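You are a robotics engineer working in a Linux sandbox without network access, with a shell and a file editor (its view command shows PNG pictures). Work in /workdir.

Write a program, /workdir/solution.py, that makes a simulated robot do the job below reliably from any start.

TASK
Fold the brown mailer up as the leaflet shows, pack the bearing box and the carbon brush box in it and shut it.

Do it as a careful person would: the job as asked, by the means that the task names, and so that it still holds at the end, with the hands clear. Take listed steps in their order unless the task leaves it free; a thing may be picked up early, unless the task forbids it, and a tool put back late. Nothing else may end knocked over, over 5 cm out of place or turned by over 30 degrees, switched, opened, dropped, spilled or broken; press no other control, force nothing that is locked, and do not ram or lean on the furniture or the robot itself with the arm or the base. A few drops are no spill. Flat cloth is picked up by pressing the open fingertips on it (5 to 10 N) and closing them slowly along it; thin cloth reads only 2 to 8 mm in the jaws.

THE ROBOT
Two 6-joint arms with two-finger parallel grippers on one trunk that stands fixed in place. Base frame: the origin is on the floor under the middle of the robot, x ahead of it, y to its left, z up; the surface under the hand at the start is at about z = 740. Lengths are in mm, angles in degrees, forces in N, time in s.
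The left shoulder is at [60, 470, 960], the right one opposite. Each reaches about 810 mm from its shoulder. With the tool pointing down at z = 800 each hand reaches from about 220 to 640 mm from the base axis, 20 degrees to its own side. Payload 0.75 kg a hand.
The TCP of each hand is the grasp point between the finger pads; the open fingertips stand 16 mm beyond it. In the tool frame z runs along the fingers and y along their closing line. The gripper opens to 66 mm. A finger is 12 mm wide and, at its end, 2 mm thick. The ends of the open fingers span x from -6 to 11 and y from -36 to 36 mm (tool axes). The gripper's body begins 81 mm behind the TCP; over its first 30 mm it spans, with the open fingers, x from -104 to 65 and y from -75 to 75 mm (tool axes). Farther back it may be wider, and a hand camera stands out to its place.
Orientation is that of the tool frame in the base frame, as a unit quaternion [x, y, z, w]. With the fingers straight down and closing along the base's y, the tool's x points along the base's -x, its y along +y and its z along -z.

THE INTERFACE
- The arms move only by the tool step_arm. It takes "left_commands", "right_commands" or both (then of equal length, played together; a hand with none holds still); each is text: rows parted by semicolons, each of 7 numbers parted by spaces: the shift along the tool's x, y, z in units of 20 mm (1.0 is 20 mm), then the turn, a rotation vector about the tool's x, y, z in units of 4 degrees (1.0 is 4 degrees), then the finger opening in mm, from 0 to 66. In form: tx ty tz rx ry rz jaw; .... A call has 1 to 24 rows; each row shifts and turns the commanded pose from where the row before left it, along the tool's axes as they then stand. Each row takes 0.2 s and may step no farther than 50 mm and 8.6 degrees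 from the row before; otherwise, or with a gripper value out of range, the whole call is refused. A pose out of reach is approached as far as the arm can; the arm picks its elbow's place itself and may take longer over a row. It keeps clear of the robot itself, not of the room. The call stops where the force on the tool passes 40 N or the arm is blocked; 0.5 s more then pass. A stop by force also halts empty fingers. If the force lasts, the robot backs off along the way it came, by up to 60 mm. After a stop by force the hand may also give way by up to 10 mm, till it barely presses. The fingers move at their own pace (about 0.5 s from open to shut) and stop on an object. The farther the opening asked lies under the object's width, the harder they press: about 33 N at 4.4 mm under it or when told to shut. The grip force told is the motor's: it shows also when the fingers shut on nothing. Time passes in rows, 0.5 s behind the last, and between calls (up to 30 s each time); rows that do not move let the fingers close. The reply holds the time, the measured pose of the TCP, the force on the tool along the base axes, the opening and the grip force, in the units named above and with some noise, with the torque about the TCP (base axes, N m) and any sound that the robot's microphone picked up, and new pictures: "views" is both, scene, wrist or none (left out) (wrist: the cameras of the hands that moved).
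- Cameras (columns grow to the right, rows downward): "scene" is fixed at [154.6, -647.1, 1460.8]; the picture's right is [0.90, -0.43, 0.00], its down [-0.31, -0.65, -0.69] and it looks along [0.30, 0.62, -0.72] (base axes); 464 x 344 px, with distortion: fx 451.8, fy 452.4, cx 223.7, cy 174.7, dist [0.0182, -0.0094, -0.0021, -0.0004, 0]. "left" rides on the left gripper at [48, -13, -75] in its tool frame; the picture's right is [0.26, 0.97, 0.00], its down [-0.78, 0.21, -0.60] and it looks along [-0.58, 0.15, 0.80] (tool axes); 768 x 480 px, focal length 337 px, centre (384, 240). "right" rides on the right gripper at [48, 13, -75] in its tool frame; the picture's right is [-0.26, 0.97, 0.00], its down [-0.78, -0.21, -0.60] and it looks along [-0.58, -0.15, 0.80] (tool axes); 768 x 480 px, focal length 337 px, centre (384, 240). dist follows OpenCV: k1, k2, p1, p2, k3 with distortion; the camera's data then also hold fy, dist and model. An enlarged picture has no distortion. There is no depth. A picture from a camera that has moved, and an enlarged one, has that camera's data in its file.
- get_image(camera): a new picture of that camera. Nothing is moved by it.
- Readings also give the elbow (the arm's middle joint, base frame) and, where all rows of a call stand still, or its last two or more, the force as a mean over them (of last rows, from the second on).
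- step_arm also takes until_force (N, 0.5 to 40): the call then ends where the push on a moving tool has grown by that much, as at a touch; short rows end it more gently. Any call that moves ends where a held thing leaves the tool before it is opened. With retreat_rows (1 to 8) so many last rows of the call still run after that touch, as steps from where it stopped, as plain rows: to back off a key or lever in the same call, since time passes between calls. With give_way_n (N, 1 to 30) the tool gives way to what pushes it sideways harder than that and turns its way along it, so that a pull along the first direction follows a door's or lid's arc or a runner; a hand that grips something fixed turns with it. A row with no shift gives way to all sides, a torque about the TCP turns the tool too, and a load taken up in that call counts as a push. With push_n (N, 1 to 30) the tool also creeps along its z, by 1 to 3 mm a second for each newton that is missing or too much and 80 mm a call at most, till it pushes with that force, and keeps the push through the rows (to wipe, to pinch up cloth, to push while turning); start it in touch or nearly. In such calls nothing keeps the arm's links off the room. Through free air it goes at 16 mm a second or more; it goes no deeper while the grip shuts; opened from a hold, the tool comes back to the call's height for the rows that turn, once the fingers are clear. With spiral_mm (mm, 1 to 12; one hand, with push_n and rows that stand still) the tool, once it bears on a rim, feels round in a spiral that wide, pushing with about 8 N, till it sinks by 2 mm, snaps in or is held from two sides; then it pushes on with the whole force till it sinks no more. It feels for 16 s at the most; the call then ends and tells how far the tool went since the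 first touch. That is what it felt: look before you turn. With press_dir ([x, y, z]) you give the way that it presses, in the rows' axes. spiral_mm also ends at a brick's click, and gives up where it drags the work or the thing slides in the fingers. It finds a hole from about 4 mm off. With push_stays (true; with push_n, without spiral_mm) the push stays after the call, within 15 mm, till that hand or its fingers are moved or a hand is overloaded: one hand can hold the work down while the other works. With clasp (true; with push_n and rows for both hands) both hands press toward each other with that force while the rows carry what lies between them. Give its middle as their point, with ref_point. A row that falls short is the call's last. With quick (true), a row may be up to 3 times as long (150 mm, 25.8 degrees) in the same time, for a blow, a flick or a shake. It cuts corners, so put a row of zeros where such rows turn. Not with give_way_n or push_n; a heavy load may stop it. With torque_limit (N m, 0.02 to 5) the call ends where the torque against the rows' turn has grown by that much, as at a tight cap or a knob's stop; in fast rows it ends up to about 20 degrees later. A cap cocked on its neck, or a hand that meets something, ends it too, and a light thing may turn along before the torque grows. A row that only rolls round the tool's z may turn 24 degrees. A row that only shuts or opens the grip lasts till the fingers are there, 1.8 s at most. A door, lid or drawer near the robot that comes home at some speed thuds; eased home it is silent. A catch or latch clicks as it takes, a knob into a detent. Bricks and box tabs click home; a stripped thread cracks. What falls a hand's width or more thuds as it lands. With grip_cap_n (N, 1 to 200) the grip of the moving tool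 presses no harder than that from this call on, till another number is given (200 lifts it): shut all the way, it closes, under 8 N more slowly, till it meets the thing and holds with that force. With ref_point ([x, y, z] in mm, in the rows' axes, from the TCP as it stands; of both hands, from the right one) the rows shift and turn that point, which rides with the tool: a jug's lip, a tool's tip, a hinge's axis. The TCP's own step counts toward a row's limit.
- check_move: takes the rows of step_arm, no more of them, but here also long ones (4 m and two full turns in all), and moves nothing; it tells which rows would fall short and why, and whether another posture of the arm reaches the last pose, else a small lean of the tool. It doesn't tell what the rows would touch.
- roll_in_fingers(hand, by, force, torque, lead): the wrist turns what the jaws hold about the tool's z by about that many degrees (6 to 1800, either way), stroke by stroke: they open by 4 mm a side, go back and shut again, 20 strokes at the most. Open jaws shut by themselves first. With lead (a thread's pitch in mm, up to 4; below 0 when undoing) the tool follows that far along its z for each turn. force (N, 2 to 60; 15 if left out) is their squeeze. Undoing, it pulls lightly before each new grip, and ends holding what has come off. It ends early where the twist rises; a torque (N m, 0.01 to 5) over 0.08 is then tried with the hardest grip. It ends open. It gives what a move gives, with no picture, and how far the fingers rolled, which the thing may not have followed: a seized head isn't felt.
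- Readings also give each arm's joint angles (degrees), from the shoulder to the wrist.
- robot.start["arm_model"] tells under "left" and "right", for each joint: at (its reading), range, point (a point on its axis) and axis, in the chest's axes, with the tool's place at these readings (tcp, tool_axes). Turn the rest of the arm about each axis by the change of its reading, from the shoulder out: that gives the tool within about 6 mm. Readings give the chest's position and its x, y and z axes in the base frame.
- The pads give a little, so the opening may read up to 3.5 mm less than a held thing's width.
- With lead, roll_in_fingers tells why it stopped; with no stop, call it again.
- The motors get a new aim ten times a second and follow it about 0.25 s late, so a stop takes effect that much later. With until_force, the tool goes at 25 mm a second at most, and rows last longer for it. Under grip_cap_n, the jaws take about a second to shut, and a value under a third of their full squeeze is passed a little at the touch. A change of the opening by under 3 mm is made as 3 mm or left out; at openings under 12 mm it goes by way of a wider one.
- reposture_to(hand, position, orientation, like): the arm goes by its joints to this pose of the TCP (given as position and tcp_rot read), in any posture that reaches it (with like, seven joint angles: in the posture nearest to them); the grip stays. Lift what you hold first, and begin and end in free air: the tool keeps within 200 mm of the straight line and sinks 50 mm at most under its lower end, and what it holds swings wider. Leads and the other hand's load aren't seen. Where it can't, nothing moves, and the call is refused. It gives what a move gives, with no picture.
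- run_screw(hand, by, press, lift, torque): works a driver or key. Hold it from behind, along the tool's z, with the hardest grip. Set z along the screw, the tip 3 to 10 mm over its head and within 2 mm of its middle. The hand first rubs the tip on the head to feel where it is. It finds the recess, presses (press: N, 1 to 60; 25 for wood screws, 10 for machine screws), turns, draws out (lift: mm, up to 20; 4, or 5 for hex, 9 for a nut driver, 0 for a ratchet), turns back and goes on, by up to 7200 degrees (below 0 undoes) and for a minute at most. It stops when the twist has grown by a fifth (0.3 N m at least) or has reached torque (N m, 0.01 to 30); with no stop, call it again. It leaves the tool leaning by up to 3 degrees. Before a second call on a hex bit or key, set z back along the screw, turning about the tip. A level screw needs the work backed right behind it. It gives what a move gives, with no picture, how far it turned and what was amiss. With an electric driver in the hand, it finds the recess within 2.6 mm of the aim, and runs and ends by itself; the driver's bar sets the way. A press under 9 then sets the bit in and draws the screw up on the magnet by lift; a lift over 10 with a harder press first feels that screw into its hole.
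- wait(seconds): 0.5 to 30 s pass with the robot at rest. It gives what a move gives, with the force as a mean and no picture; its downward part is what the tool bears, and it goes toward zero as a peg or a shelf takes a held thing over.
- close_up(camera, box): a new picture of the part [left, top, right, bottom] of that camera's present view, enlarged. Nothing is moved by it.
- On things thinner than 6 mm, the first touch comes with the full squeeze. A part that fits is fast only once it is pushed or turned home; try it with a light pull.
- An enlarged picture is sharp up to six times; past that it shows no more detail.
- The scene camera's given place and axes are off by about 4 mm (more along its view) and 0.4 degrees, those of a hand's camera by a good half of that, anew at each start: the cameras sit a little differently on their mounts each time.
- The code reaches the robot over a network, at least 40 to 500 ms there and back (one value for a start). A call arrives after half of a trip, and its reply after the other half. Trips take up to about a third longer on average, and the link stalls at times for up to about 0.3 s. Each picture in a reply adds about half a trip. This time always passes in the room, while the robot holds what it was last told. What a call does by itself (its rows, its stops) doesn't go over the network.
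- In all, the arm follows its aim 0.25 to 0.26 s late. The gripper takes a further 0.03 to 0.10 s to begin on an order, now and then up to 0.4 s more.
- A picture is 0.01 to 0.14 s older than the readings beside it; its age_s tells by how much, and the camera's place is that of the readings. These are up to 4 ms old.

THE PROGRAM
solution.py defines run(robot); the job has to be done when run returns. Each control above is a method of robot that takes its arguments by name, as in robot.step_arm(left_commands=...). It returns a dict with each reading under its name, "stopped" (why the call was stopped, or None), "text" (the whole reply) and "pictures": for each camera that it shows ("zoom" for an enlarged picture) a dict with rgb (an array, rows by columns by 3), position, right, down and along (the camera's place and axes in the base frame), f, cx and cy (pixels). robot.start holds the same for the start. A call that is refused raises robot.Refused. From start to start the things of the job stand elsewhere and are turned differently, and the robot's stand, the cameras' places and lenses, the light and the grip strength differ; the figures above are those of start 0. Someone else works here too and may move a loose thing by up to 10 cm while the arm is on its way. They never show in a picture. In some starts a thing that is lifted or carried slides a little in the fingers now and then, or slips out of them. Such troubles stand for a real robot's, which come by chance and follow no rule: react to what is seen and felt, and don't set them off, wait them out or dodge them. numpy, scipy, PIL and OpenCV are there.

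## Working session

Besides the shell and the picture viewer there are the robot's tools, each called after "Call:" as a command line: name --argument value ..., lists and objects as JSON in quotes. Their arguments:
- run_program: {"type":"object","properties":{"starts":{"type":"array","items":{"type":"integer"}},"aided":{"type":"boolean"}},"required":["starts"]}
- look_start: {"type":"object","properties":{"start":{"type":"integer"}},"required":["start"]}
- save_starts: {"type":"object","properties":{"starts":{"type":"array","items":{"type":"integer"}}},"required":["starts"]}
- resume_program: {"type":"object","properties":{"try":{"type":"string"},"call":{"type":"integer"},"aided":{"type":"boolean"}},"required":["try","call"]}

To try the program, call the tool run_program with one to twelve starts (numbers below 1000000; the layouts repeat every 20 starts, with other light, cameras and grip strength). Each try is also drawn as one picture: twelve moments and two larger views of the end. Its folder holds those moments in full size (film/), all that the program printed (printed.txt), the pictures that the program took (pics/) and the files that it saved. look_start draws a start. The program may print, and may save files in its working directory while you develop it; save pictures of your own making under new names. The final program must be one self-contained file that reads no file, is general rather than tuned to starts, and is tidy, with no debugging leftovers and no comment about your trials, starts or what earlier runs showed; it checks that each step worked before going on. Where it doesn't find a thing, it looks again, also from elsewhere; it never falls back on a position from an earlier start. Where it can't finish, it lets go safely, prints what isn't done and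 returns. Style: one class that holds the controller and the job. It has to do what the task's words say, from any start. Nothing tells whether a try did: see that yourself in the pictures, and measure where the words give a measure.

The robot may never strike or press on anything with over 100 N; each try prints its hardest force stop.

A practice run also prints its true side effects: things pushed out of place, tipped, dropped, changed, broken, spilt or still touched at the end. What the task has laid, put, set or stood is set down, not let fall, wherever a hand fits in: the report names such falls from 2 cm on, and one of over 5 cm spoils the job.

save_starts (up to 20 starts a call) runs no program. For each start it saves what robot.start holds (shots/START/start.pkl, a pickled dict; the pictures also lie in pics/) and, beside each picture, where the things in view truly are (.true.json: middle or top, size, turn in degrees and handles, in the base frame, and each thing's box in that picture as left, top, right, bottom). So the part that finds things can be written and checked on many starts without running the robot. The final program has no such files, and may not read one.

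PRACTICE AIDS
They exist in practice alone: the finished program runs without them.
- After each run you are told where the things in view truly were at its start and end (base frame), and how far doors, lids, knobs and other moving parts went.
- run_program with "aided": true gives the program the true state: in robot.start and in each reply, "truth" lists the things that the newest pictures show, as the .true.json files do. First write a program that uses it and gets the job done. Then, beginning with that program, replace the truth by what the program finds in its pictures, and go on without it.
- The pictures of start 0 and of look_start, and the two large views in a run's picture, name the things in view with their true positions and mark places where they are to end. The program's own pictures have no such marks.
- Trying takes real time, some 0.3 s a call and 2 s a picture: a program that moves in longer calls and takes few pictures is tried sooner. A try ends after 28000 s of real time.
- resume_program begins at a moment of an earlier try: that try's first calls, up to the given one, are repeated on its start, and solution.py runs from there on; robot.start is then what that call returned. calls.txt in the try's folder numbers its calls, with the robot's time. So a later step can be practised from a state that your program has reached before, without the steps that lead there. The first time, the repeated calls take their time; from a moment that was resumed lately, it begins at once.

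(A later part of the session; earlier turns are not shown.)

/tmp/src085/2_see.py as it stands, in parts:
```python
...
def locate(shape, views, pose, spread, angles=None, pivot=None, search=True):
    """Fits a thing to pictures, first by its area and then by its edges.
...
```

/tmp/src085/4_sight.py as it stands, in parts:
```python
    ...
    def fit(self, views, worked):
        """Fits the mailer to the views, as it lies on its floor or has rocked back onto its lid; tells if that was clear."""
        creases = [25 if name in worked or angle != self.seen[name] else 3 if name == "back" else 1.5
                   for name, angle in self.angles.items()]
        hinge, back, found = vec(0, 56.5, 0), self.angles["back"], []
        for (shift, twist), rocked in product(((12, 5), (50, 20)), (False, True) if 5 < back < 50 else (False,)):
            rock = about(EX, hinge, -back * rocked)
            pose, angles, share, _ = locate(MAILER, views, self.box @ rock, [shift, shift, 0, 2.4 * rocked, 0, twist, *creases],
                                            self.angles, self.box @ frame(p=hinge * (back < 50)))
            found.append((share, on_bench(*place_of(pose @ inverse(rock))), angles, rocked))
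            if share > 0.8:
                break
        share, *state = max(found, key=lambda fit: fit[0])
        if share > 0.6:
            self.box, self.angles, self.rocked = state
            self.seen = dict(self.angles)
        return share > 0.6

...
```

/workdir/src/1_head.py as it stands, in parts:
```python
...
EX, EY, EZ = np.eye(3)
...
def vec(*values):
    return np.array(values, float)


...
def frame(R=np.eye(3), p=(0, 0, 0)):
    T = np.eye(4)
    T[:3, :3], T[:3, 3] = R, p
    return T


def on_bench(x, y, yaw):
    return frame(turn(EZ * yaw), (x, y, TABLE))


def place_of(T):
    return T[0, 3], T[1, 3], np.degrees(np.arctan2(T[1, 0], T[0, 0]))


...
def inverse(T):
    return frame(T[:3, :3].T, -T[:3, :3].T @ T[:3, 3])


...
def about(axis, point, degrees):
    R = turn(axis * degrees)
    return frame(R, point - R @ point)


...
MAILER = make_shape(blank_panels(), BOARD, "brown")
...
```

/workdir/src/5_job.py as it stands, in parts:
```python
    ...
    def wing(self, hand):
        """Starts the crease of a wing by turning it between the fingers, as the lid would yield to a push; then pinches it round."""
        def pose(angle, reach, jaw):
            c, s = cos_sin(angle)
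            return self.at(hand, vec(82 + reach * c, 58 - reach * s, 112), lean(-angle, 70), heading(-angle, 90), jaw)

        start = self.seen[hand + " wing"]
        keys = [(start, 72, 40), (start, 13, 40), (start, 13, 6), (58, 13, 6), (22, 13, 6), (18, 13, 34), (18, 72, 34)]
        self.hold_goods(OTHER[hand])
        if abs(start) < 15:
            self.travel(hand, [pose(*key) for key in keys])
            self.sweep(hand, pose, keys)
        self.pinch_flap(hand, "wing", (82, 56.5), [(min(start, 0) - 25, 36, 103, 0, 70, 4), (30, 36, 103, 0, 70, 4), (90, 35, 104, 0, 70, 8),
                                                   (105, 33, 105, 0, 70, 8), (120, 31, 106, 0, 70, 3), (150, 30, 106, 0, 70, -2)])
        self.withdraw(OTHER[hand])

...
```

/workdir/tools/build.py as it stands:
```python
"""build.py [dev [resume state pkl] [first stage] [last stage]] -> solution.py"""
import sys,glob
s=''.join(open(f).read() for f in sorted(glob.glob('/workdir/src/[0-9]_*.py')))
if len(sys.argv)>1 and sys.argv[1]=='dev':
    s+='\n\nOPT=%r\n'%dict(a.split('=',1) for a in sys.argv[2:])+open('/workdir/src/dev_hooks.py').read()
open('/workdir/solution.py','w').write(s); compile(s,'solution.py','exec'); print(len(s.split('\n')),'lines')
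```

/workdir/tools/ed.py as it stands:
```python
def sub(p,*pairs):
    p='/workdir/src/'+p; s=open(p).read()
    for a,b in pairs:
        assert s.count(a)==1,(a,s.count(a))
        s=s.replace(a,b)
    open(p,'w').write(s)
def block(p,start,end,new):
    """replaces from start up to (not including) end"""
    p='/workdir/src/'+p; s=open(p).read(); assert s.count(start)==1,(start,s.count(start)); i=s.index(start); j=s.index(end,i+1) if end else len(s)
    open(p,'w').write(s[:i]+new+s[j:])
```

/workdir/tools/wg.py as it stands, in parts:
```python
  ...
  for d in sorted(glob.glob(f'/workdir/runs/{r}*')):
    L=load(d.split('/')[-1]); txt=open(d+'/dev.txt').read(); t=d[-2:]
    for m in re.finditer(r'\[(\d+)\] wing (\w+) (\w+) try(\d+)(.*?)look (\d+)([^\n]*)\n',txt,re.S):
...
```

```bash
cd /workdir; python3 - <<'EOF'
exec(open('/workdir/tools/ed.py').read())
sub('5_job.py',('(58, 13, 6), (22, 13, 6)','(53, 13, 6), (22, 13, 6)'))
block('4_sight.py','        hinge, back, found = vec(0, 56.5, 0)','        share, *state = max(','''        hinge, back, found = vec(0, 56.5, 0), self.angles["back"], []
        for searches, rocked in product(([(12, 5)], [(50, 20), (12, 5)]), (False, True) if 5 < back < 50 else (False,)):
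            rock, box = about(EX, hinge, -back * rocked), self.box
            for shift, twist in searches:
                pose, angles, share, _ = locate(MAILER, views, box @ rock, [shift, shift, 0, 2.4 * rocked, 0, twist, *creases],
                                                self.angles, box @ frame(p=hinge * (back < 50)))
                box = on_bench(*place_of(pose @ inverse(rock)))
            found.append((share, box, angles, rocked))
            if share > 0.8:
                break
''')
EOF
grep -h -B1 -A2 "PRINT Trouble" runs/085_*/dev.txt runs/086_*/dev.txt | grep -v "packed?" | cut -c1-110 | grep -E "Trouble|^\[" | paste - - | sort | cut -c1-150 | head -50; grep -c "Trouble" runs/085_*/dev.txt runs/086_*/dev.txt | tr '\n' ' ' | sed 's#runs/##g; s#/dev.txt##g'
```

```text
PRINT Trouble: a move was stopped: stopped in row 2 (left hand): the force on the tool passed its limit at 40 	[365] drag try2
PRINT Trouble: a move was stopped: stopped in row 2 (left hand): the force on the tool passed its limit at 40 	[474] drag try0
PRINT Trouble: a move was stopped: stopped in row 4 (left hand): the force on the tool passed its limit at 40 	[647] side_wall left lo lt li try1
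PRINT Trouble: a move was stopped: stopped in row 4 (left hand): the force on the tool passed its limit at 40 	[689] side_wall left lo lt li try1
PRINT Trouble: a move was stopped: stopped in row 4 (left hand): the force on the tool passed its limit at 40 	[755] side_wall left lo lt li try3
PRINT Trouble: the bearing box isn't in the fingers	[111] make_room bearing box try1
PRINT Trouble: the bearing box isn't in the fingers	[846] shift try1
PRINT Trouble: the mailer can't be made out	PRINT Trouble: a move was stopped: stopped in row 1 (left hand): the force on the tool passed its limit at
PRINT Trouble: the mailer can't be made out	PRINT Trouble: the mailer can't be made out
PRINT Trouble: the mailer has been moved	[859] wing left lw try1
[273] start_front F try0	PRINT Trouble: the mailer can't be made out
[489] start_front F try5	
[683] <lambda> try0	PRINT Trouble: the carbon brush box isn't in the fingers
[706] <lambda> try0	PRINT Trouble: the bearing box is no longer where it was
[717] <lambda> try0	PRINT Trouble: the bearing box is no longer where it was
[834] <lambda> try0	PRINT Trouble: the bearing box isn't in the fingers
085_start40:0 085_start41:2 085_start42:1 085_start43:2 085_start44:0 085_start45:0 085_start46:1 085_start48:0 085_start49:2 085_start52:0 085_start54:0 085_start56:0 086_start41:3 086_start43:0 086_start47:0 086_start48:2 086_start50:1 086_start51:2 086_start53:0 086_start54:0 086_start55:0 086_start57:0 086_start58:1 086_start59:0 
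```

```bash
cd /workdir; python3 tools/dry2.py 3 6 | tail -14 | cut -c1-200; python3 tools/build.py dev
```

```text
layout 3 [ 400. -139.  -92.]
 calibrate [] 120s {'swing': 46, 'q5': 35, 'strain': 18, 'apart': 78} [ 400. -141.  -92.]  
 make_room [] 37s {'swing': 99, 'q5': 44, 'strain': -3, 'apart': 410} [ 400. -141.  -92.]   bear->[540. 190. -90.]
The mailer is folded, packed and shut.
 sim 1440s calls 701 pics 109 cpu 19
layout 6 [355. -75.   0.]
 calibrate [] 113s {'swing': 52, 'q5': 43, 'strain': 16, 'apart': 71} [354. -75.   0.]  
 make_room [] 37s {'swing': 90, 'q5': 36, 'strain': -49, 'apart': 424} [354. -75.   0.]   bear->[540. 240. -90.]
The mailer is folded, packed and shut.
 sim 1453s calls 711 pics 112 cpu 20
1546 lines
```

Call:
run_program --starts '[60,61,62,63,64,65,66,67,68,69,71,78]' --aided true

```text
start 60: the program ran to its end; ended at 1482 s after 991 calls; force stops 0; side effects: none; picture: runs/088_start60/film.png
truly, at the start (base frame, mm): brown mailer middle [357.0, -37.0, 741.0], turned -59.0 degrees; bearing box middle [464.0, 227.0, 749.0], turned 65.0 degrees; brown mailer inside top [361.0, -35.0, 743.0], turned -59.0 degrees; carbon brush box middle [345.0, -319.0, 748.0], turned -41.0 degrees; brown mailer right front ear middle [346.0, -178.0, 741.0], turned to -0.0 degrees (shut 90.0, open 0.0); brown mailer right wall top middle [436.0, -167.0, 741.0], turned to 0.0 degrees (shut 90.0, open 0.0); brown mailer right outer wall middle [420.0, -141.0, 741.0], turned to -0.0 degrees (shut 90.0, open 0.0); brown mailer right inner wall middle [451.0, -193.0, 741.0], turned to 0.0 degrees (shut 90.0, open 0.0); brown mailer left back ear middle [369.0, 104.0, 741.0], turned to 0.0 degrees (shut 90.0, open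 0.0); brown mailer left outer wall middle [295.0, 66.0, 741.0], turned to -0.0 degrees (shut 90.0, open 0.0); brown mailer left wall top middle [279.0, 93.0, 741.0], turned to 0.0 degrees (shut 90.0, open 0.0); brown mailer left inner wall middle [263.0, 119.0, 741.0], turned to 0.0 degrees (shut 90.0, open 0.0); brown mailer back wall middle [429.0, 6.0, 741.0], turned to -0.0 degrees (shut 90.0, open 0.0); brown mailer left lid wing middle [448.0, 137.0, 741.0], turned to 0.0 degrees (shut 90.0, open 0.0); brown mailer front wall middle [286.0, -80.0, 741.0], turned to 0.0 degrees (shut 90.0, open 0.0); brown mailer left front ear middle [227.0, 18.0, 741.0], turned to -0.0 degrees (shut 90.0, open 0.0)
truly, at the end (base frame, mm): brown mailer left wall top middle [375.0, 82.0, 796.0], turned to 92.8 degrees (shut 90.0, open 0.0); brown mailer right wall top middle [371.0, -98.0, 797.0], turned to 89.6 degrees (shut 90.0, open 0.0); brown mailer left outer wall middle [375.0, 85.0, 769.0], turned to 89.5 degrees (shut 90.0, open 0.0); brown mailer right outer wall middle [371.0, -102.0, 769.0], turned to 89.5 degrees (shut 90.0, open 0.0); brown mailer left lid wing middle [375.0, 74.0, 774.0], turned to 88.8 degrees (shut 90.0, open 0.0); brown mailer right lid wing middle [372.0, -90.0, 774.0], turned to 89.7 degrees (shut 90.0, open 0.0); brown mailer right inner wall middle [371.0, -94.0, 770.0], turned to 89.6 degrees (shut 90.0, open 0.0); brown mailer left inner wall middle [375.0, 78.0, 769.0], turned to 86.4 degrees (shut 90.0, open 0.0); green plug middle [348.0, -468.0, 770.0], turned -90.0 degrees; black plug middle [310.0, -468.0, 770.0], turned -90.0 degrees; brown plug middle [386.0, -468.0, 770.0], turned -90.0 degrees; blue plug middle [424.0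, -468.0, 770.0], turned -90.0 degrees; brown mailer lid middle [374.0, -8.0, 794.0], turned to 91.5 degrees (shut 90.0, open 0.0); brown mailer front wall middle [316.0, -7.0, 769.0], turned to 89.6 degrees (shut 90.0, open 0.0); brown mailer tuck flap middle [319.0, -7.0, 768.0], turned to 88.0 degrees (shut 90.0, open 0.0); brown mailer back wall middle [429.0, -9.0, 769.0], turned to 90.9 degrees (shut 90.0, open 0.0)
truly, parts that move: brown mailer right front ear turns from 90 (shut) to 0 (open) degrees: -0 at the start, -27.5 to 157.4 on the way, 89.5 at the end; brown mailer right wall top turns from 90 (shut) to 0 (open) degrees: 0 at the start, -5 to 98.3 on the way, 89.6 at the end; brown mailer right outer wall turns from 90 (shut) to 0 (open) degrees: -0 at the start, -1.9 to 90.6 on the way, 89.5 at the end; brown mailer right inner wall turns from 90 (shut) to 0 (open) degrees: 0 at the start, 0 to 108.8 on the way, 89.6 at the end; brown mailer left back ear turns from 90 (shut) to 0 (open) degrees: 0 at the start, -36.3 to 155.6 on the way, 89.5 at the end; brown mailer left outer wall turns from 90 (shut) to 0 (open) degrees: -0 at the start, -6.3 to 90.5 on the way, 89.5 at the end; brown mailer left wall top turns from 90 (shut) to 0 (open) degrees: 0 at the start, 0 to 97.9 on the way, 92.8 at the end; brown mailer left inner wall turns from 90 (shut) to 0 (open) degrees: 0 at the start, -0.3 to 109.9 on the way, 86.4 at the end
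The mailer is folded, packed and shut.

start 61: the program ran to its end; ended at 1577 s after 892 calls; force stops 0; side effects: none; picture: runs/088_start61/film.png
truly, at the start (base frame, mm): brown mailer middle [355.0, 30.0, 741.0], turned -120.0 degrees; bearing box middle [456.0, 352.0, 749.0], turned -76.0 degrees; brown mailer inside top [358.0, 28.0, 743.0], turned -120.0 degrees; carbon brush box middle [340.0, -280.0, 748.0], turned 112.0 degrees; brown mailer right back ear middle [370.0, -111.0, 741.0], turned to 0.0 degrees (shut 90.0, open 0.0); brown mailer right wall top middle [279.0, -102.0, 741.0], turned to 0.0 degrees (shut 90.0, open 0.0); brown mailer right inner wall middle [264.0, -128.0, 741.0], turned to 0.0 degrees (shut 90.0, open 0.0); brown mailer right outer wall middle [295.0, -75.0, 741.0], turned to -0.0 degrees (shut 90.0, open 0.0); brown mailer right lid wing middle [450.0, -142.0, 741.0], turned to 0.0 degrees (shut 90.0, open 0.0); brown mailer left front ear middle [340.0, 171.0, 741.0], turned to -0.0 degrees (shut 90.0, open 0.0); brown mailer right front ear middle [226.0, -29.0, 741.0], turned to -0.0 degrees (shut 90.0, open 0.0); brown mailer front wall middle [282.0, 72.0, 741.0], turned to 0.0 degrees (shut 90.0, open 0.0); brown mailer back wall middle [428.0, -12.0, 741.0], turned to -0.0 degrees (shut 90.0, open 0.0); brown mailer left outer wall middle [415.0, 135.0, 741.0], turned to -0.0 degrees (shut 90.0, open 0.0); black plug middle [310.0, -368.0, 770.0], turned -90.0 degrees; green plug middle [348.0, -368.0, 770.0], turned -90.0 degrees
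truly, at the end (base frame, mm): green plug middle [348.0, -368.0, 770.0], turned -90.0 degrees; black plug middle [310.0, -368.0, 770.0], turned -90.0 degrees; brown mailer left wall top middle [368.0, 99.0, 797.0], turned to 89.4 degrees (shut 90.0, open 0.0); brown plug middle [386.0, -368.0, 770.0], turned -90.0 degrees; brown mailer right wall top middle [380.0, -81.0, 797.0], turned to 89.9 degrees (shut 90.0, open 0.0); blue plug middle [424.0, -368.0, 770.0], turned -90.0 degrees; brown mailer left outer wall middle [368.0, 103.0, 769.0], turned to 89.5 degrees (shut 90.0, open 0.0); brown mailer left lid wing middle [368.0, 91.0, 774.0], turned to 89.7 degrees (shut 90.0, open 0.0); brown mailer right outer wall middle [380.0, -84.0, 769.0], turned to 89.5 degrees (shut 90.0, open 0.0); brown mailer left inner wall middle [368.0, 96.0, 770.0], turned to 89.8 degrees (shut 90.0, open 0.0); brown mailer right lid wing middle [379.0, -72.0, 774.0], turned to 90.1 degrees (shut 90.0, open 0.0); brown mailer right inner wall middle [379.0, -77.0, 770.0], turned to 89.4 degrees (shut 90.0, open 0.0); brown mailer lid middle [374.0, 9.0, 794.0], turned to 91.2 degrees (shut 90.0, open 0.0); brown mailer front wall middle [317.0, 6.0, 769.0], turned to 89.2 degrees (shut 90.0, open 0.0); brown mailer tuck flap middle [320.0, 6.0, 768.0], turned to 88.4 degrees (shut 90.0, open 0.0); brown mailer back wall middle [429.0, 13.0, 769.0], turned to 91.2 degrees (shut 90.0, open 0.0)
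truly, parts that move: brown mailer right back ear turns from 90 (shut) to 0 (open) degrees: 0 at the start, -35.7 to 154.5 on the way, 89.5 at the end; brown mailer right wall top turns from 90 (shut) to 0 (open) degrees: 0 at the start, 0 to 98.1 on the way, 89.9 at the end; brown mailer right inner wall turns from 90 (shut) to 0 (open) degrees: 0 at the start, 0 to 108.7 on the way, 89.4 at the end; brown mailer right outer wall turns from 90 (shut) to 0 (open) degrees: -0 at the start, -4.1 to 90.5 on the way, 89.5 at the end; brown mailer right lid wing turns from 90 (shut) to 0 (open) degrees: 0 at the start, -13.3 to 155.2 on the way, 90.1 at the end; brown mailer left front ear turns from 90 (shut) to 0 (open) degrees: -0 at the start, -28.5 to 157.7 on the way, 89.5 at the end; brown mailer right front ear turns from 90 (shut) to 0 (open) degrees: -0 at the start, -28.5 to 158.7 on the way, 89.5 at the end; brown mailer front wall turns from 90 (shut) to 0 (open) degrees: 0 at the start, 0 to 147.1 on the way, 89.2 at the end
Trouble: the bearing box isn't in the fingers
Trouble: the bearing box is no longer where it was
The mailer is folded, packed and shut.

start 62: the program ran to its end; ended at 1439 s after 918 calls; force stops 0; side effects: none; picture: runs/088_start62/film.png
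truly, at the start (base frame, mm): brown mailer middle [340.0, -144.0, 741.0], turned -105.0 degrees; bearing box middle [415.0, 164.0, 749.0], turned -87.0 degrees; brown mailer inside top [344.0, -145.0, 743.0], turned -105.0 degrees; carbon brush box middle [417.0, -440.0, 748.0], turned 177.0 degrees; brown mailer right back ear middle [389.0, -277.0, 741.0], turned to 0.0 degrees (shut 90.0, open 0.0); brown mailer right lid wing middle [475.0, -287.0, 741.0], turned to 0.0 degrees (shut 90.0, open 0.0); brown mailer right inner wall middle [292.0, -320.0, 741.0], turned to 0.0 degrees (shut 90.0, open 0.0); brown mailer right wall top middle [300.0, -290.0, 741.0], turned to 0.0 degrees (shut 90.0, open 0.0); brown mailer right outer wall middle [308.0, -261.0, 741.0], turned to -0.0 degrees (shut 90.0, open 0.0); blue plug middle [424.0, -568.0, 770.0], turned -90.0 degrees; brown plug middle [386.0, -568.0, 770.0], turned -90.0 degrees; brown mailer left front ear middle [291.0, -11.0, 741.0], turned to -0.0 degrees (shut 90.0, open 0.0); green plug middle [348.0, -568.0, 770.0], turned -90.0 degrees; brown mailer lid middle [501.0, -188.0, 741.0], turned to -0.0 degrees (shut 90.0, open 0.0); brown mailer back wall middle [421.0, -166.0, 741.0], turned to -0.0 degrees (shut 90.0, open 0.0); brown mailer left outer wall middle [372.0, -27.0, 741.0], turned to -0.0 degrees (shut 90.0, open 0.0)
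truly, at the end (base frame, mm): brown mailer left wall top middle [371.0, 82.0, 796.0], turned to 90.8 degrees (shut 90.0, open 0.0); brown mailer right wall top middle [379.0, -99.0, 796.0], turned to 91.2 degrees (shut 90.0, open 0.0); brown mailer left outer wall middle [371.0, 85.0, 769.0], turned to 89.5 degrees (shut 90.0, open 0.0); brown mailer left lid wing middle [371.0, 74.0, 774.0], turned to 88.9 degrees (shut 90.0, open 0.0); brown mailer right outer wall middle [379.0, -102.0, 769.0], turned to 89.5 degrees (shut 90.0, open 0.0); brown mailer left inner wall middle [371.0, 78.0, 769.0], turned to 88.5 degrees (shut 90.0, open 0.0); brown mailer right lid wing middle [379.0, -90.0, 774.0], turned to 91.0 degrees (shut 90.0, open 0.0); brown mailer right inner wall middle [379.0, -95.0, 769.0], turned to 88.1 degrees (shut 90.0, open 0.0); folded work shorts middle [412.0, 387.0, 764.0], turned -89.0 degrees; folded work shorts middle [403.0, 382.0, 748.0], turned -91.0 degrees; brown mailer lid middle [375.0, -8.0, 794.0], turned to 91.3 degrees (shut 90.0, open 0.0); brown mailer front wall middle [318.0, -11.0, 769.0], turned to 89.3 degrees (shut 90.0, open 0.0); brown mailer tuck flap middle [321.0, -11.0, 768.0], turned to 88.2 degrees (shut 90.0, open 0.0); brown mailer back wall middle [431.0, -6.0, 769.0], turned to 91.1 degrees (shut 90.0, open 0.0); green plug middle [348.0, -568.0, 770.0], turned -90.0 degrees; black plug middle [310.0, -568.0, 770.0], turned -90.0 degrees
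truly, parts that move: brown mailer right back ear turns from 90 (shut) to 0 (open) degrees: 0 at the start, -34.4 to 149.5 on the way, 89.5 at the end; brown mailer right lid wing turns from 90 (shut) to 0 (open) degrees: 0 at the start, -21 to 156.5 on the way, 91 at the end; brown mailer right inner wall turns from 90 (shut) to 0 (open) degrees: 0 at the start, 0 to 110.1 on the way, 88.1 at the end; brown mailer right wall top turns from 90 (shut) to 0 (open) degrees: 0 at the start, -0.6 to 98.1 on the way, 91.2 at the end; brown mailer right outer wall turns from 90 (shut) to 0 (open) degrees: -0 at the start, -4 to 90.5 on the way, 89.5 at the end; brown mailer left front ear turns from 90 (shut) to 0 (open) degrees: -0 at the start, -67 to 156.1 on the way, 89.5 at the end; brown mailer lid turns from 90 (shut) to 0 (open) degrees: -0 at the start, -2.3 to 91.3 on the way, 91.3 at the end; brown mailer back wall turns from 90 (shut) to 0 (open) degrees: -0 at the start, -0 to 150.1 on the way, 91.1 at the end
The mailer is folded, packed and shut.

start 63: the program ran to its end; ended at 1532 s after 929 calls; force stops 0; side effects: none; picture: runs/088_start63/film.png
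truly, at the start (base frame, mm): brown mailer middle [400.0, -139.0, 741.0], turned -92.0 degrees; bearing box middle [515.0, 159.0, 749.0], turned -105.0 degrees; brown mailer inside top [404.0, -139.0, 743.0], turned -92.0 degrees; carbon brush box middle [510.0, -423.0, 748.0], turned -62.0 degrees; brown mailer left front ear middle [321.0, -21.0, 741.0], turned to -0.0 degrees (shut 90.0, open 0.0); brown mailer left wall top middle [405.0, 13.0, 741.0], turned to 0.0 degrees (shut 90.0, open 0.0); brown mailer left outer wall middle [404.0, -18.0, 741.0], turned to -0.0 degrees (shut 90.0, open 0.0); brown mailer left inner wall middle [407.0, 43.0, 741.0], turned to 0.0 degrees (shut 90.0, open 0.0); brown mailer right wall top middle [394.0, -291.0, 741.0], turned to 0.0 degrees (shut 90.0, open 0.0); brown mailer right inner wall middle [393.0, -321.0, 741.0], turned to 0.0 degrees (shut 90.0, open 0.0); brown mailer front wall middle [316.0, -136.0, 741.0], turned to 0.0 degrees (shut 90.0, open 0.0); brown mailer right outer wall middle [395.0, -260.0, 741.0], turned to -0.0 degrees (shut 90.0, open 0.0); brown mailer right front ear middle [313.0, -250.0, 741.0], turned to -0.0 degrees (shut 90.0, open 0.0); brown mailer right back ear middle [478.0, -257.0, 741.0], turned to 0.0 degrees (shut 90.0, open 0.0); brown mailer left back ear middle [487.0, -27.0, 741.0], turned to 0.0 degrees (shut 90.0, open 0.0); brown mailer right lid wing middle [563.0, -247.0, 741.0], turned to 0.0 degrees (shut 90.0, open 0.0)
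truly, at the end (base frame, mm): brown mailer right wall top middle [378.0, -102.0, 796.0], turned to 91.9 degrees (shut 90.0, open 0.0); brown mailer left wall top middle [371.0, 79.0, 797.0], turned to 86.4 degrees (shut 90.0, open 0.0); brown mailer right outer wall middle [378.0, -105.0, 769.0], turned to 89.5 degrees (shut 90.0, open 0.0); brown mailer left outer wall middle [371.0, 82.0, 769.0], turned to 89.5 degrees (shut 90.0, open 0.0); brown mailer right lid wing middle [378.0, -94.0, 774.0], turned to 89.4 degrees (shut 90.0, open 0.0); brown mailer left lid wing middle [372.0, 71.0, 774.0], turned to 89.0 degrees (shut 90.0, open 0.0); brown mailer right inner wall middle [378.0, -98.0, 769.0], turned to 87.4 degrees (shut 90.0, open 0.0); brown mailer left inner wall middle [372.0, 75.0, 770.0], turned to 92.8 degrees (shut 90.0, open 0.0); folded work shorts middle [462.0, 388.0, 764.0], turned -90.0 degrees; brown mailer lid middle [375.0, -12.0, 794.0], turned to 91.4 degrees (shut 90.0, open 0.0); folded work shorts middle [452.0, 382.0, 748.0], turned -91.0 degrees; brown mailer front wall middle [318.0, -14.0, 769.0], turned to 89.3 degrees (shut 90.0, open 0.0); brown mailer tuck flap middle [321.0, -14.0, 768.0], turned to 88.1 degrees (shut 90.0, open 0.0); brown mailer back wall middle [431.0, -10.0, 769.0], turned to 91.0 degrees (shut 90.0, open 0.0); black plug middle [360.0, -568.0, 770.0], turned -90.0 degrees; green plug middle [398.0, -568.0, 770.0], turned -90.0 degrees
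truly, parts that move: brown mailer left front ear turns from 90 (shut) to 0 (open) degrees: -0 at the start, -30.1 to 158.2 on the way, 89.5 at the end; brown mailer left wall top turns from 90 (shut) to 0 (open) degrees: 0 at the start, -0.6 to 97.8 on the way, 86.4 at the end; brown mailer left outer wall turns from 90 (shut) to 0 (open) degrees: -0 at the start, -6.3 to 90.7 on the way, 89.5 at the end; brown mailer left inner wall turns from 90 (shut) to 0 (open) degrees: 0 at the start, 0 to 114.5 on the way, 92.8 at the end; brown mailer right wall top turns from 90 (shut) to 0 (open) degrees: 0 at the start, 0 to 98.1 on the way, 91.9 at the end; brown mailer right inner wall turns from 90 (shut) to 0 (open) degrees: 0 at the start, 0 to 109.4 on the way, 87.4 at the end; brown mailer front wall turns from 90 (shut) to 0 (open) degrees: 0 at the start, 0 to 147.4 on the way, 89.3 at the end; brown mailer right outer wall turns from 90 (shut) to 0 (open) degrees: -0 at the start, -3.7 to 90.6 on the way, 89.5 at the end
Trouble: the carbon brush box is no longer where it was
The mailer is folded, packed and shut.

start 64: the program ran to its end; ended at 322 s after 241 calls; force stops 0; side effects: none; picture: runs/088_start64/film.png
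truly, at the start (base frame, mm): brown mailer middle [352.0, 74.0, 741.0], turned -85.0 degrees; bearing box middle [453.0, 258.0, 749.0], turned 11.0 degrees; brown mailer inside top [356.0, 74.0, 743.0], turned -85.0 degrees; carbon brush box middle [388.0, -243.0, 748.0], turned -110.0 degrees; brown mailer left wall top middle [340.0, 226.0, 741.0], turned to 0.0 degrees (shut 90.0, open 0.0); brown mailer left inner wall middle [338.0, 256.0, 741.0], turned to 0.0 degrees (shut 90.0, open 0.0); brown mailer left outer wall middle [343.0, 195.0, 741.0], turned to -0.0 degrees (shut 90.0, open 0.0); brown mailer left back ear middle [426.0, 195.0, 741.0], turned to 0.0 degrees (shut 90.0, open 0.0); brown mailer right front ear middle [279.0, -47.0, 741.0], turned to -0.0 degrees (shut 90.0, open 0.0); brown mailer left front ear middle [261.0, 182.0, 741.0], turned to -0.0 degrees (shut 90.0, open 0.0); brown mailer right outer wall middle [362.0, -47.0, 741.0], turned to -0.0 degrees (shut 90.0, open 0.0); brown mailer right wall top middle [364.0, -77.0, 741.0], turned to 0.0 degrees (shut 90.0, open 0.0); brown mailer right inner wall middle [367.0, -107.0, 741.0], turned to 0.0 degrees (shut 90.0, open 0.0); brown mailer front wall middle [269.0, 68.0, 741.0], turned to 0.0 degrees (shut 90.0, open 0.0); brown mailer left lid wing middle [511.0, 189.0, 741.0], turned to 0.0 degrees (shut 90.0, open 0.0); brown mailer back wall middle [436.0, 81.0, 741.0], turned to -0.0 degrees (shut 90.0, open 0.0)
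truly, at the end (base frame, mm): brown mailer middle [407.0, 40.0, 759.0], turned 13.0 degrees; bearing box middle [383.0, 349.0, 749.0], turned 91.0 degrees; brown mailer inside top [406.0, 44.0, 759.0], turned 13.0 degrees; carbon brush box middle [391.0, -273.0, 748.0], turned 180.0 degrees; brown mailer tuck flap middle [351.0, 275.0, 742.0], turned to 0.3 degrees (shut 90.0, open 0.0); brown mailer lid middle [369.0, 199.0, 742.0], turned to -0.1 degrees (shut 90.0, open 0.0); brown mailer left front ear middle [314.0, -63.0, 785.0], turned to 1.2 degrees (shut 90.0, open 0.0); brown mailer left lid wing middle [269.0, 176.0, 742.0], turned to 1.3 degrees (shut 90.0, open 0.0); green plug middle [348.0, -418.0, 770.0], turned -90.0 degrees; black plug middle [310.0, -418.0, 770.0], turned -90.0 degrees; brown plug middle [386.0, -418.0, 770.0], turned -90.0 degrees; brown mailer right lid wing middle [468.0, 224.0, 742.0], turned to 0.1 degrees (shut 90.0, open 0.0); blue plug middle [424.0, -418.0, 770.0], turned -90.0 degrees; brown mailer back wall middle [388.0, 119.0, 742.0], turned to 17.9 degrees (shut 90.0, open 0.0); brown mailer front wall middle [426.0, -38.0, 785.0], turned to 0.1 degrees (shut 90.0, open 0.0); brown mailer left back ear middle [277.0, 91.0, 742.0], turned to 1.0 degrees (shut 90.0, open 0.0)
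truly, parts that move: brown mailer left wall top turns from 90 (shut) to 0 (open) degrees: 0 at the start, 0 to 0.9 on the way, 0.9 at the end; brown mailer left inner wall turns from 90 (shut) to 0 (open) degrees: 0 at the start, 0 to 0.9 on the way, 0.9 at the end; brown mailer left outer wall turns from 90 (shut) to 0 (open) degrees: -0 at the start, -6 to 2 on the way, 0.5 at the end; brown mailer left back ear turns from 90 (shut) to 0 (open) degrees: 0 at the start, 0 to 7.9 on the way, 1 at the end; brown mailer right front ear turns from 90 (shut) to 0 (open) degrees: -0 at the start, -0 to -0 on the way, 0 at the end; brown mailer left front ear turns from 90 (shut) to 0 (open) degrees: -0 at the start, -0 to 1.8 on the way, 1.2 at the end; brown mailer right outer wall turns from 90 (shut) to 0 (open) degrees: -0 at the start, -0 to -0 on the way, 0 at the end; brown mailer right wall top turns from 90 (shut) to 0 (open) degrees: 0 at the start, 0 to 0 on the way, -0 at the end
Trouble: the mailer can't be made out
Trouble: the mailer can't be made out
Stopped, as the mailer is lost from sight. Not done: starting the creases, raising the front and back walls, turning the ears in, rolling the side walls over, packing the two boxes, shutting the lid.

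start 65: the program ran to its end; ended at 1425 s after 936 calls; force stops 0; side effects: none; picture: runs/088_start65/film.png
truly, at the start (base frame, mm): brown mailer middle [391.0, -27.0, 741.0], turned -36.0 degrees; bearing box middle [456.0, 246.0, 749.0], turned 41.0 degrees; brown mailer inside top [394.0, -23.0, 743.0], turned -36.0 degrees; carbon brush box middle [425.0, -269.0, 748.0], turned 4.0 degrees; brown mailer left back ear middle [347.0, 107.0, 741.0], turned to 0.0 degrees (shut 90.0, open 0.0); brown mailer left lid wing middle [406.0, 169.0, 741.0], turned to 0.0 degrees (shut 90.0, open 0.0); brown mailer left wall top middle [268.0, 62.0, 741.0], turned to 0.0 degrees (shut 90.0, open 0.0); brown mailer left inner wall middle [244.0, 80.0, 741.0], turned to 0.0 degrees (shut 90.0, open 0.0); brown mailer left outer wall middle [293.0, 44.0, 741.0], turned to -0.0 degrees (shut 90.0, open 0.0); brown mailer front wall middle [343.0, -95.0, 741.0], turned to 0.0 degrees (shut 90.0, open 0.0); brown mailer back wall middle [441.0, 42.0, 741.0], turned to -0.0 degrees (shut 90.0, open 0.0); brown mailer right front ear middle [436.0, -161.0, 741.0], turned to -0.0 degrees (shut 90.0, open 0.0); brown mailer lid middle [489.0, 109.0, 741.0], turned to -0.0 degrees (shut 90.0, open 0.0); brown mailer left front ear middle [250.0, -27.0, 741.0], turned to -0.0 degrees (shut 90.0, open 0.0); brown mailer right outer wall middle [490.0, -97.0, 741.0], turned to -0.0 degrees (shut 90.0, open 0.0); brown mailer tuck flap middle [535.0, 172.0, 741.0], turned to -0.0 degrees (shut 90.0, open 0.0)
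truly, at the end (base frame, mm): brown mailer left wall top middle [376.0, 81.0, 797.0], turned to 89.3 degrees (shut 90.0, open 0.0); brown mailer right wall top middle [383.0, -99.0, 797.0], turned to 89.5 degrees (shut 90.0, open 0.0); brown mailer left outer wall middle [376.0, 84.0, 769.0], turned to 89.5 degrees (shut 90.0, open 0.0); brown mailer left lid wing middle [377.0, 73.0, 774.0], turned to 88.9 degrees (shut 90.0, open 0.0); brown mailer right outer wall middle [383.0, -103.0, 769.0], turned to 89.5 degrees (shut 90.0, open 0.0); brown mailer left inner wall middle [376.0, 77.0, 770.0], turned to 89.9 degrees (shut 90.0, open 0.0); brown mailer right lid wing middle [383.0, -91.0, 774.0], turned to 89.4 degrees (shut 90.0, open 0.0); brown mailer right inner wall middle [383.0, -95.0, 770.0], turned to 89.7 degrees (shut 90.0, open 0.0); green plug middle [348.0, -468.0, 770.0], turned -90.0 degrees; black plug middle [310.0, -468.0, 770.0], turned -90.0 degrees; brown plug middle [386.0, -468.0, 770.0], turned -90.0 degrees; blue plug middle [424.0, -468.0, 770.0], turned -90.0 degrees; brown mailer lid middle [380.0, -9.0, 794.0], turned to 91.3 degrees (shut 90.0, open 0.0); brown mailer front wall middle [323.0, -11.0, 769.0], turned to 89.2 degrees (shut 90.0, open 0.0); brown mailer tuck flap middle [326.0, -11.0, 768.0], turned to 88.2 degrees (shut 90.0, open 0.0); brown mailer back wall middle [435.0, -7.0, 769.0], turned to 91.1 degrees (shut 90.0, open 0.0)
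truly, parts that move: brown mailer left back ear turns from 90 (shut) to 0 (open) degrees: 0 at the start, -53.7 to 149.8 on the way, 89.5 at the end; brown mailer left lid wing turns from 90 (shut) to 0 (open) degrees: 0 at the start, -1.2 to 159 on the way, 88.9 at the end; brown mailer left wall top turns from 90 (shut) to 0 (open) degrees: 0 at the start, 0 to 98.1 on the way, 89.3 at the end; brown mailer left inner wall turns from 90 (shut) to 0 (open) degrees: 0 at the start, -0.1 to 108.7 on the way, 89.9 at the end; brown mailer left outer wall turns from 90 (shut) to 0 (open) degrees: -0 at the start, -6.3 to 90.5 on the way, 89.5 at the end; brown mailer front wall turns from 90 (shut) to 0 (open) degrees: 0 at the start, 0 to 151.3 on the way, 89.2 at the end; brown mailer back wall turns from 90 (shut) to 0 (open) degrees: -0 at the start, -0 to 155.4 on the way, 91.1 at the end; brown mailer right front ear turns from 90 (shut) to 0 (open) degrees: -0 at the start, -45.7 to 157.2 on the way, 89.5 at the end
Trouble: the carbon brush box isn't in the fingers
The mailer is folded, packed and shut.

start 66: the program ran to its end; ended at 1469 s after 976 calls; force stops 0; side effects: none; picture: runs/088_start66/film.png
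truly, at the start (base frame, mm): brown mailer middle [355.0, -75.0, 741.0], turned 0.0 degrees; bearing box middle [468.0, 196.0, 749.0], turned 5.0 degrees; brown mailer inside top [355.0, -71.0, 743.0], turned 0.0 degrees; carbon brush box middle [343.0, -415.0, 748.0], turned 30.0 degrees; brown mailer right front ear middle [470.0, -158.0, 741.0], turned to -0.0 degrees (shut 90.0, open 0.0); brown mailer front wall middle [355.0, -159.0, 741.0], turned to 0.0 degrees (shut 90.0, open 0.0); brown mailer back wall middle [355.0, 9.0, 741.0], turned to -0.0 degrees (shut 90.0, open 0.0); brown mailer lid middle [355.0, 92.0, 741.0], turned to -0.0 degrees (shut 90.0, open 0.0); brown mailer left back ear middle [240.0, 8.0, 741.0], turned to 0.0 degrees (shut 90.0, open 0.0); brown mailer left lid wing middle [253.0, 93.0, 741.0], turned to 0.0 degrees (shut 90.0, open 0.0); brown mailer right back ear middle [470.0, 8.0, 741.0], turned to 0.0 degrees (shut 90.0, open 0.0); blue plug middle [424.0, -518.0, 770.0], turned -90.0 degrees; brown mailer right lid wing middle [457.0, 93.0, 741.0], turned to 0.0 degrees (shut 90.0, open 0.0); brown mailer right outer wall middle [476.0, -75.0, 741.0], turned to -0.0 degrees (shut 90.0, open 0.0); brown plug middle [386.0, -518.0, 770.0], turned -90.0 degrees; brown mailer left front ear middle [240.0, -158.0, 741.0], turned to -0.0 degrees (shut 90.0, open 0.0)
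truly, at the end (base frame, mm): brown mailer left wall top middle [378.0, 80.0, 796.0], turned to 93.1 degrees (shut 90.0, open 0.0); brown mailer right wall top middle [399.0, -99.0, 797.0], turned to 89.9 degrees (shut 90.0, open 0.0); brown mailer left outer wall middle [377.0, 83.0, 769.0], turned to 89.5 degrees (shut 90.0, open 0.0); brown mailer left lid wing middle [379.0, 72.0, 774.0], turned to 88.8 degrees (shut 90.0, open 0.0); brown mailer left inner wall middle [378.0, 76.0, 769.0], turned to 86.2 degrees (shut 90.0, open 0.0); brown mailer right outer wall middle [399.0, -103.0, 769.0], turned to 89.5 degrees (shut 90.0, open 0.0); brown mailer right lid wing middle [398.0, -91.0, 774.0], turned to 88.9 degrees (shut 90.0, open 0.0); brown mailer right inner wall middle [398.0, -95.0, 770.0], turned to 89.4 degrees (shut 90.0, open 0.0); brown mailer lid middle [389.0, -10.0, 794.0], turned to 91.5 degrees (shut 90.0, open 0.0); folded work shorts middle [412.0, 437.0, 764.0], turned -89.0 degrees; brown mailer front wall middle [332.0, -16.0, 769.0], turned to 89.7 degrees (shut 90.0, open 0.0); brown mailer tuck flap middle [335.0, -16.0, 768.0], turned to 88.0 degrees (shut 90.0, open 0.0); green plug middle [348.0, -518.0, 770.0], turned -90.0 degrees; black plug middle [310.0, -518.0, 770.0], turned -90.0 degrees; folded work shorts middle [402.0, 432.0, 748.0], turned -91.0 degrees; brown plug middle [386.0, -518.0, 770.0], turned -90.0 degrees
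truly, parts that move: brown mailer right front ear turns from 90 (shut) to 0 (open) degrees: -0 at the start, -26.4 to 155.5 on the way, 89.5 at the end; brown mailer front wall turns from 90 (shut) to 0 (open) degrees: 0 at the start, 0 to 145.8 on the way, 89.7 at the end; brown mailer back wall turns from 90 (shut) to 0 (open) degrees: -0 at the start, -0 to 153.1 on the way, 87.7 at the end; brown mailer lid turns from 90 (shut) to 0 (open) degrees: -0 at the start, -2.3 to 91.5 on the way, 91.5 at the end; brown mailer left back ear turns from 90 (shut) to 0 (open) degrees: 0 at the start, -45.1 to 153 on the way, 89.5 at the end; brown mailer left lid wing turns from 90 (shut) to 0 (open) degrees: 0 at the start, 0 to 151.6 on the way, 88.8 at the end; brown mailer right back ear turns from 90 (shut) to 0 (open) degrees: 0 at the start, -45.1 to 151.7 on the way, 89.5 at the end; brown mailer right lid wing turns from 90 (shut) to 0 (open) degrees: 0 at the start, -13.5 to 151.7 on the way, 88.9 at the end
Trouble: the bearing box is no longer where it was
Trouble: the bearing box is no longer where it was
The mailer is folded, packed and shut.

start 67: the program ran to its end; ended at 376 s after 282 calls; force stops 0; side effects: none; picture: runs/088_start67/film.png
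truly, at the start (base frame, mm): brown mailer middle [359.0, -31.0, 741.0], turned -83.0 degrees; bearing box middle [389.0, 297.0, 749.0], turned -65.0 degrees; brown mailer inside top [363.0, -31.0, 743.0], turned -83.0 degrees; carbon brush box middle [466.0, -324.0, 748.0], turned -35.0 degrees; brown mailer right front ear middle [290.0, -155.0, 741.0], turned to -0.0 degrees (shut 90.0, open 0.0); brown mailer right outer wall middle [373.0, -151.0, 741.0], turned to -0.0 degrees (shut 90.0, open 0.0); brown mailer right wall top middle [377.0, -182.0, 741.0], turned to 0.0 degrees (shut 90.0, open 0.0); brown mailer right inner wall middle [381.0, -212.0, 741.0], turned to 0.0 degrees (shut 90.0, open 0.0); brown mailer front wall middle [275.0, -41.0, 741.0], turned to 0.0 degrees (shut 90.0, open 0.0); brown mailer right back ear middle [454.0, -135.0, 741.0], turned to 0.0 degrees (shut 90.0, open 0.0); brown mailer left inner wall middle [337.0, 150.0, 741.0], turned to 0.0 degrees (shut 90.0, open 0.0); brown mailer left wall top middle [340.0, 120.0, 741.0], turned to 0.0 degrees (shut 90.0, open 0.0); brown mailer left outer wall middle [344.0, 89.0, 741.0], turned to -0.0 degrees (shut 90.0, open 0.0); brown mailer left front ear middle [263.0, 73.0, 741.0], turned to -0.0 degrees (shut 90.0, open 0.0); brown mailer left back ear middle [427.0, 93.0, 741.0], turned to 0.0 degrees (shut 90.0, open 0.0); brown mailer back wall middle [442.0, -21.0, 741.0], turned to -0.0 degrees (shut 90.0, open 0.0)
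truly, at the end (base frame, mm): brown mailer middle [416.0, 27.0, 741.0], turned -16.0 degrees; bearing box middle [388.0, 297.0, 749.0], turned -65.0 degrees; brown mailer inside top [417.0, 31.0, 743.0], turned -16.0 degrees; carbon brush box middle [466.0, -324.0, 748.0], turned -35.0 degrees; brown mailer left lid wing middle [362.0, 210.0, 779.0], turned to 0.9 degrees (shut 90.0, open 0.0); brown mailer tuck flap middle [481.0, 253.0, 804.0], turned to 0.1 degrees (shut 90.0, open 0.0); brown mailer lid middle [460.0, 182.0, 778.0], turned to -0.1 degrees (shut 90.0, open 0.0); brown mailer left back ear middle [328.0, 137.0, 751.0], turned to 0.8 degrees (shut 90.0, open 0.0); green plug middle [348.0, -418.0, 770.0], turned -90.0 degrees; black plug middle [310.0, -418.0, 770.0], turned -90.0 degrees; brown plug middle [386.0, -418.0, 770.0], turned -90.0 degrees; blue plug middle [424.0, -418.0, 770.0], turned -90.0 degrees; brown mailer back wall middle [439.0, 107.0, 751.0], turned to 19.5 degrees (shut 90.0, open 0.0); brown mailer front wall middle [393.0, -53.0, 742.0], turned to 0.3 degrees (shut 90.0, open 0.0); brown mailer right lid wing middle [559.0, 155.0, 779.0], turned to 0.0 degrees (shut 90.0, open 0.0); brown mailer left outer wall middle [300.0, 61.0, 742.0], turned to 0.3 degrees (shut 90.0, open 0.0)
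truly, parts that move: brown mailer right front ear turns from 90 (shut) to 0 (open) degrees: -0 at the start, -0 to 1.1 on the way, 1.1 at the end; brown mailer right outer wall turns from 90 (shut) to 0 (open) degrees: -0 at the start, -0 to 0.1 on the way, 0.1 at the end; brown mailer right wall top turns from 90 (shut) to 0 (open) degrees: 0 at the start, 0 to 0 on the way, -0 at the end; brown mailer right inner wall turns from 90 (shut) to 0 (open) degrees: 0 at the start, 0 to 0 on the way, -0 at the end; brown mailer front wall turns from 90 (shut) to 0 (open) degrees: 0 at the start, 0 to 0.3 on the way, 0.3 at the end; brown mailer right back ear turns from 90 (shut) to 0 (open) degrees: 0 at the start, 0 to 0.1 on the way, 0.1 at the end; brown mailer left inner wall turns from 90 (shut) to 0 (open) degrees: 0 at the start, 0 to 0.4 on the way, 0.4 at the end; brown mailer left wall top turns from 90 (shut) to 0 (open) degrees: 0 at the start, 0 to 0.6 on the way, 0.6 at the end
Trouble: the mailer can't be made out
Trouble: the mailer can't be made out
Stopped, as the mailer is lost from sight. Not done: starting the creases, raising the front and back walls, turning the ears in, rolling the side walls over, packing the two boxes, shutting the lid.

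start 68: the program ran to its end; ended at 434 s after 251 calls; force stops 0; side effects: none; picture: runs/088_start68/film.png
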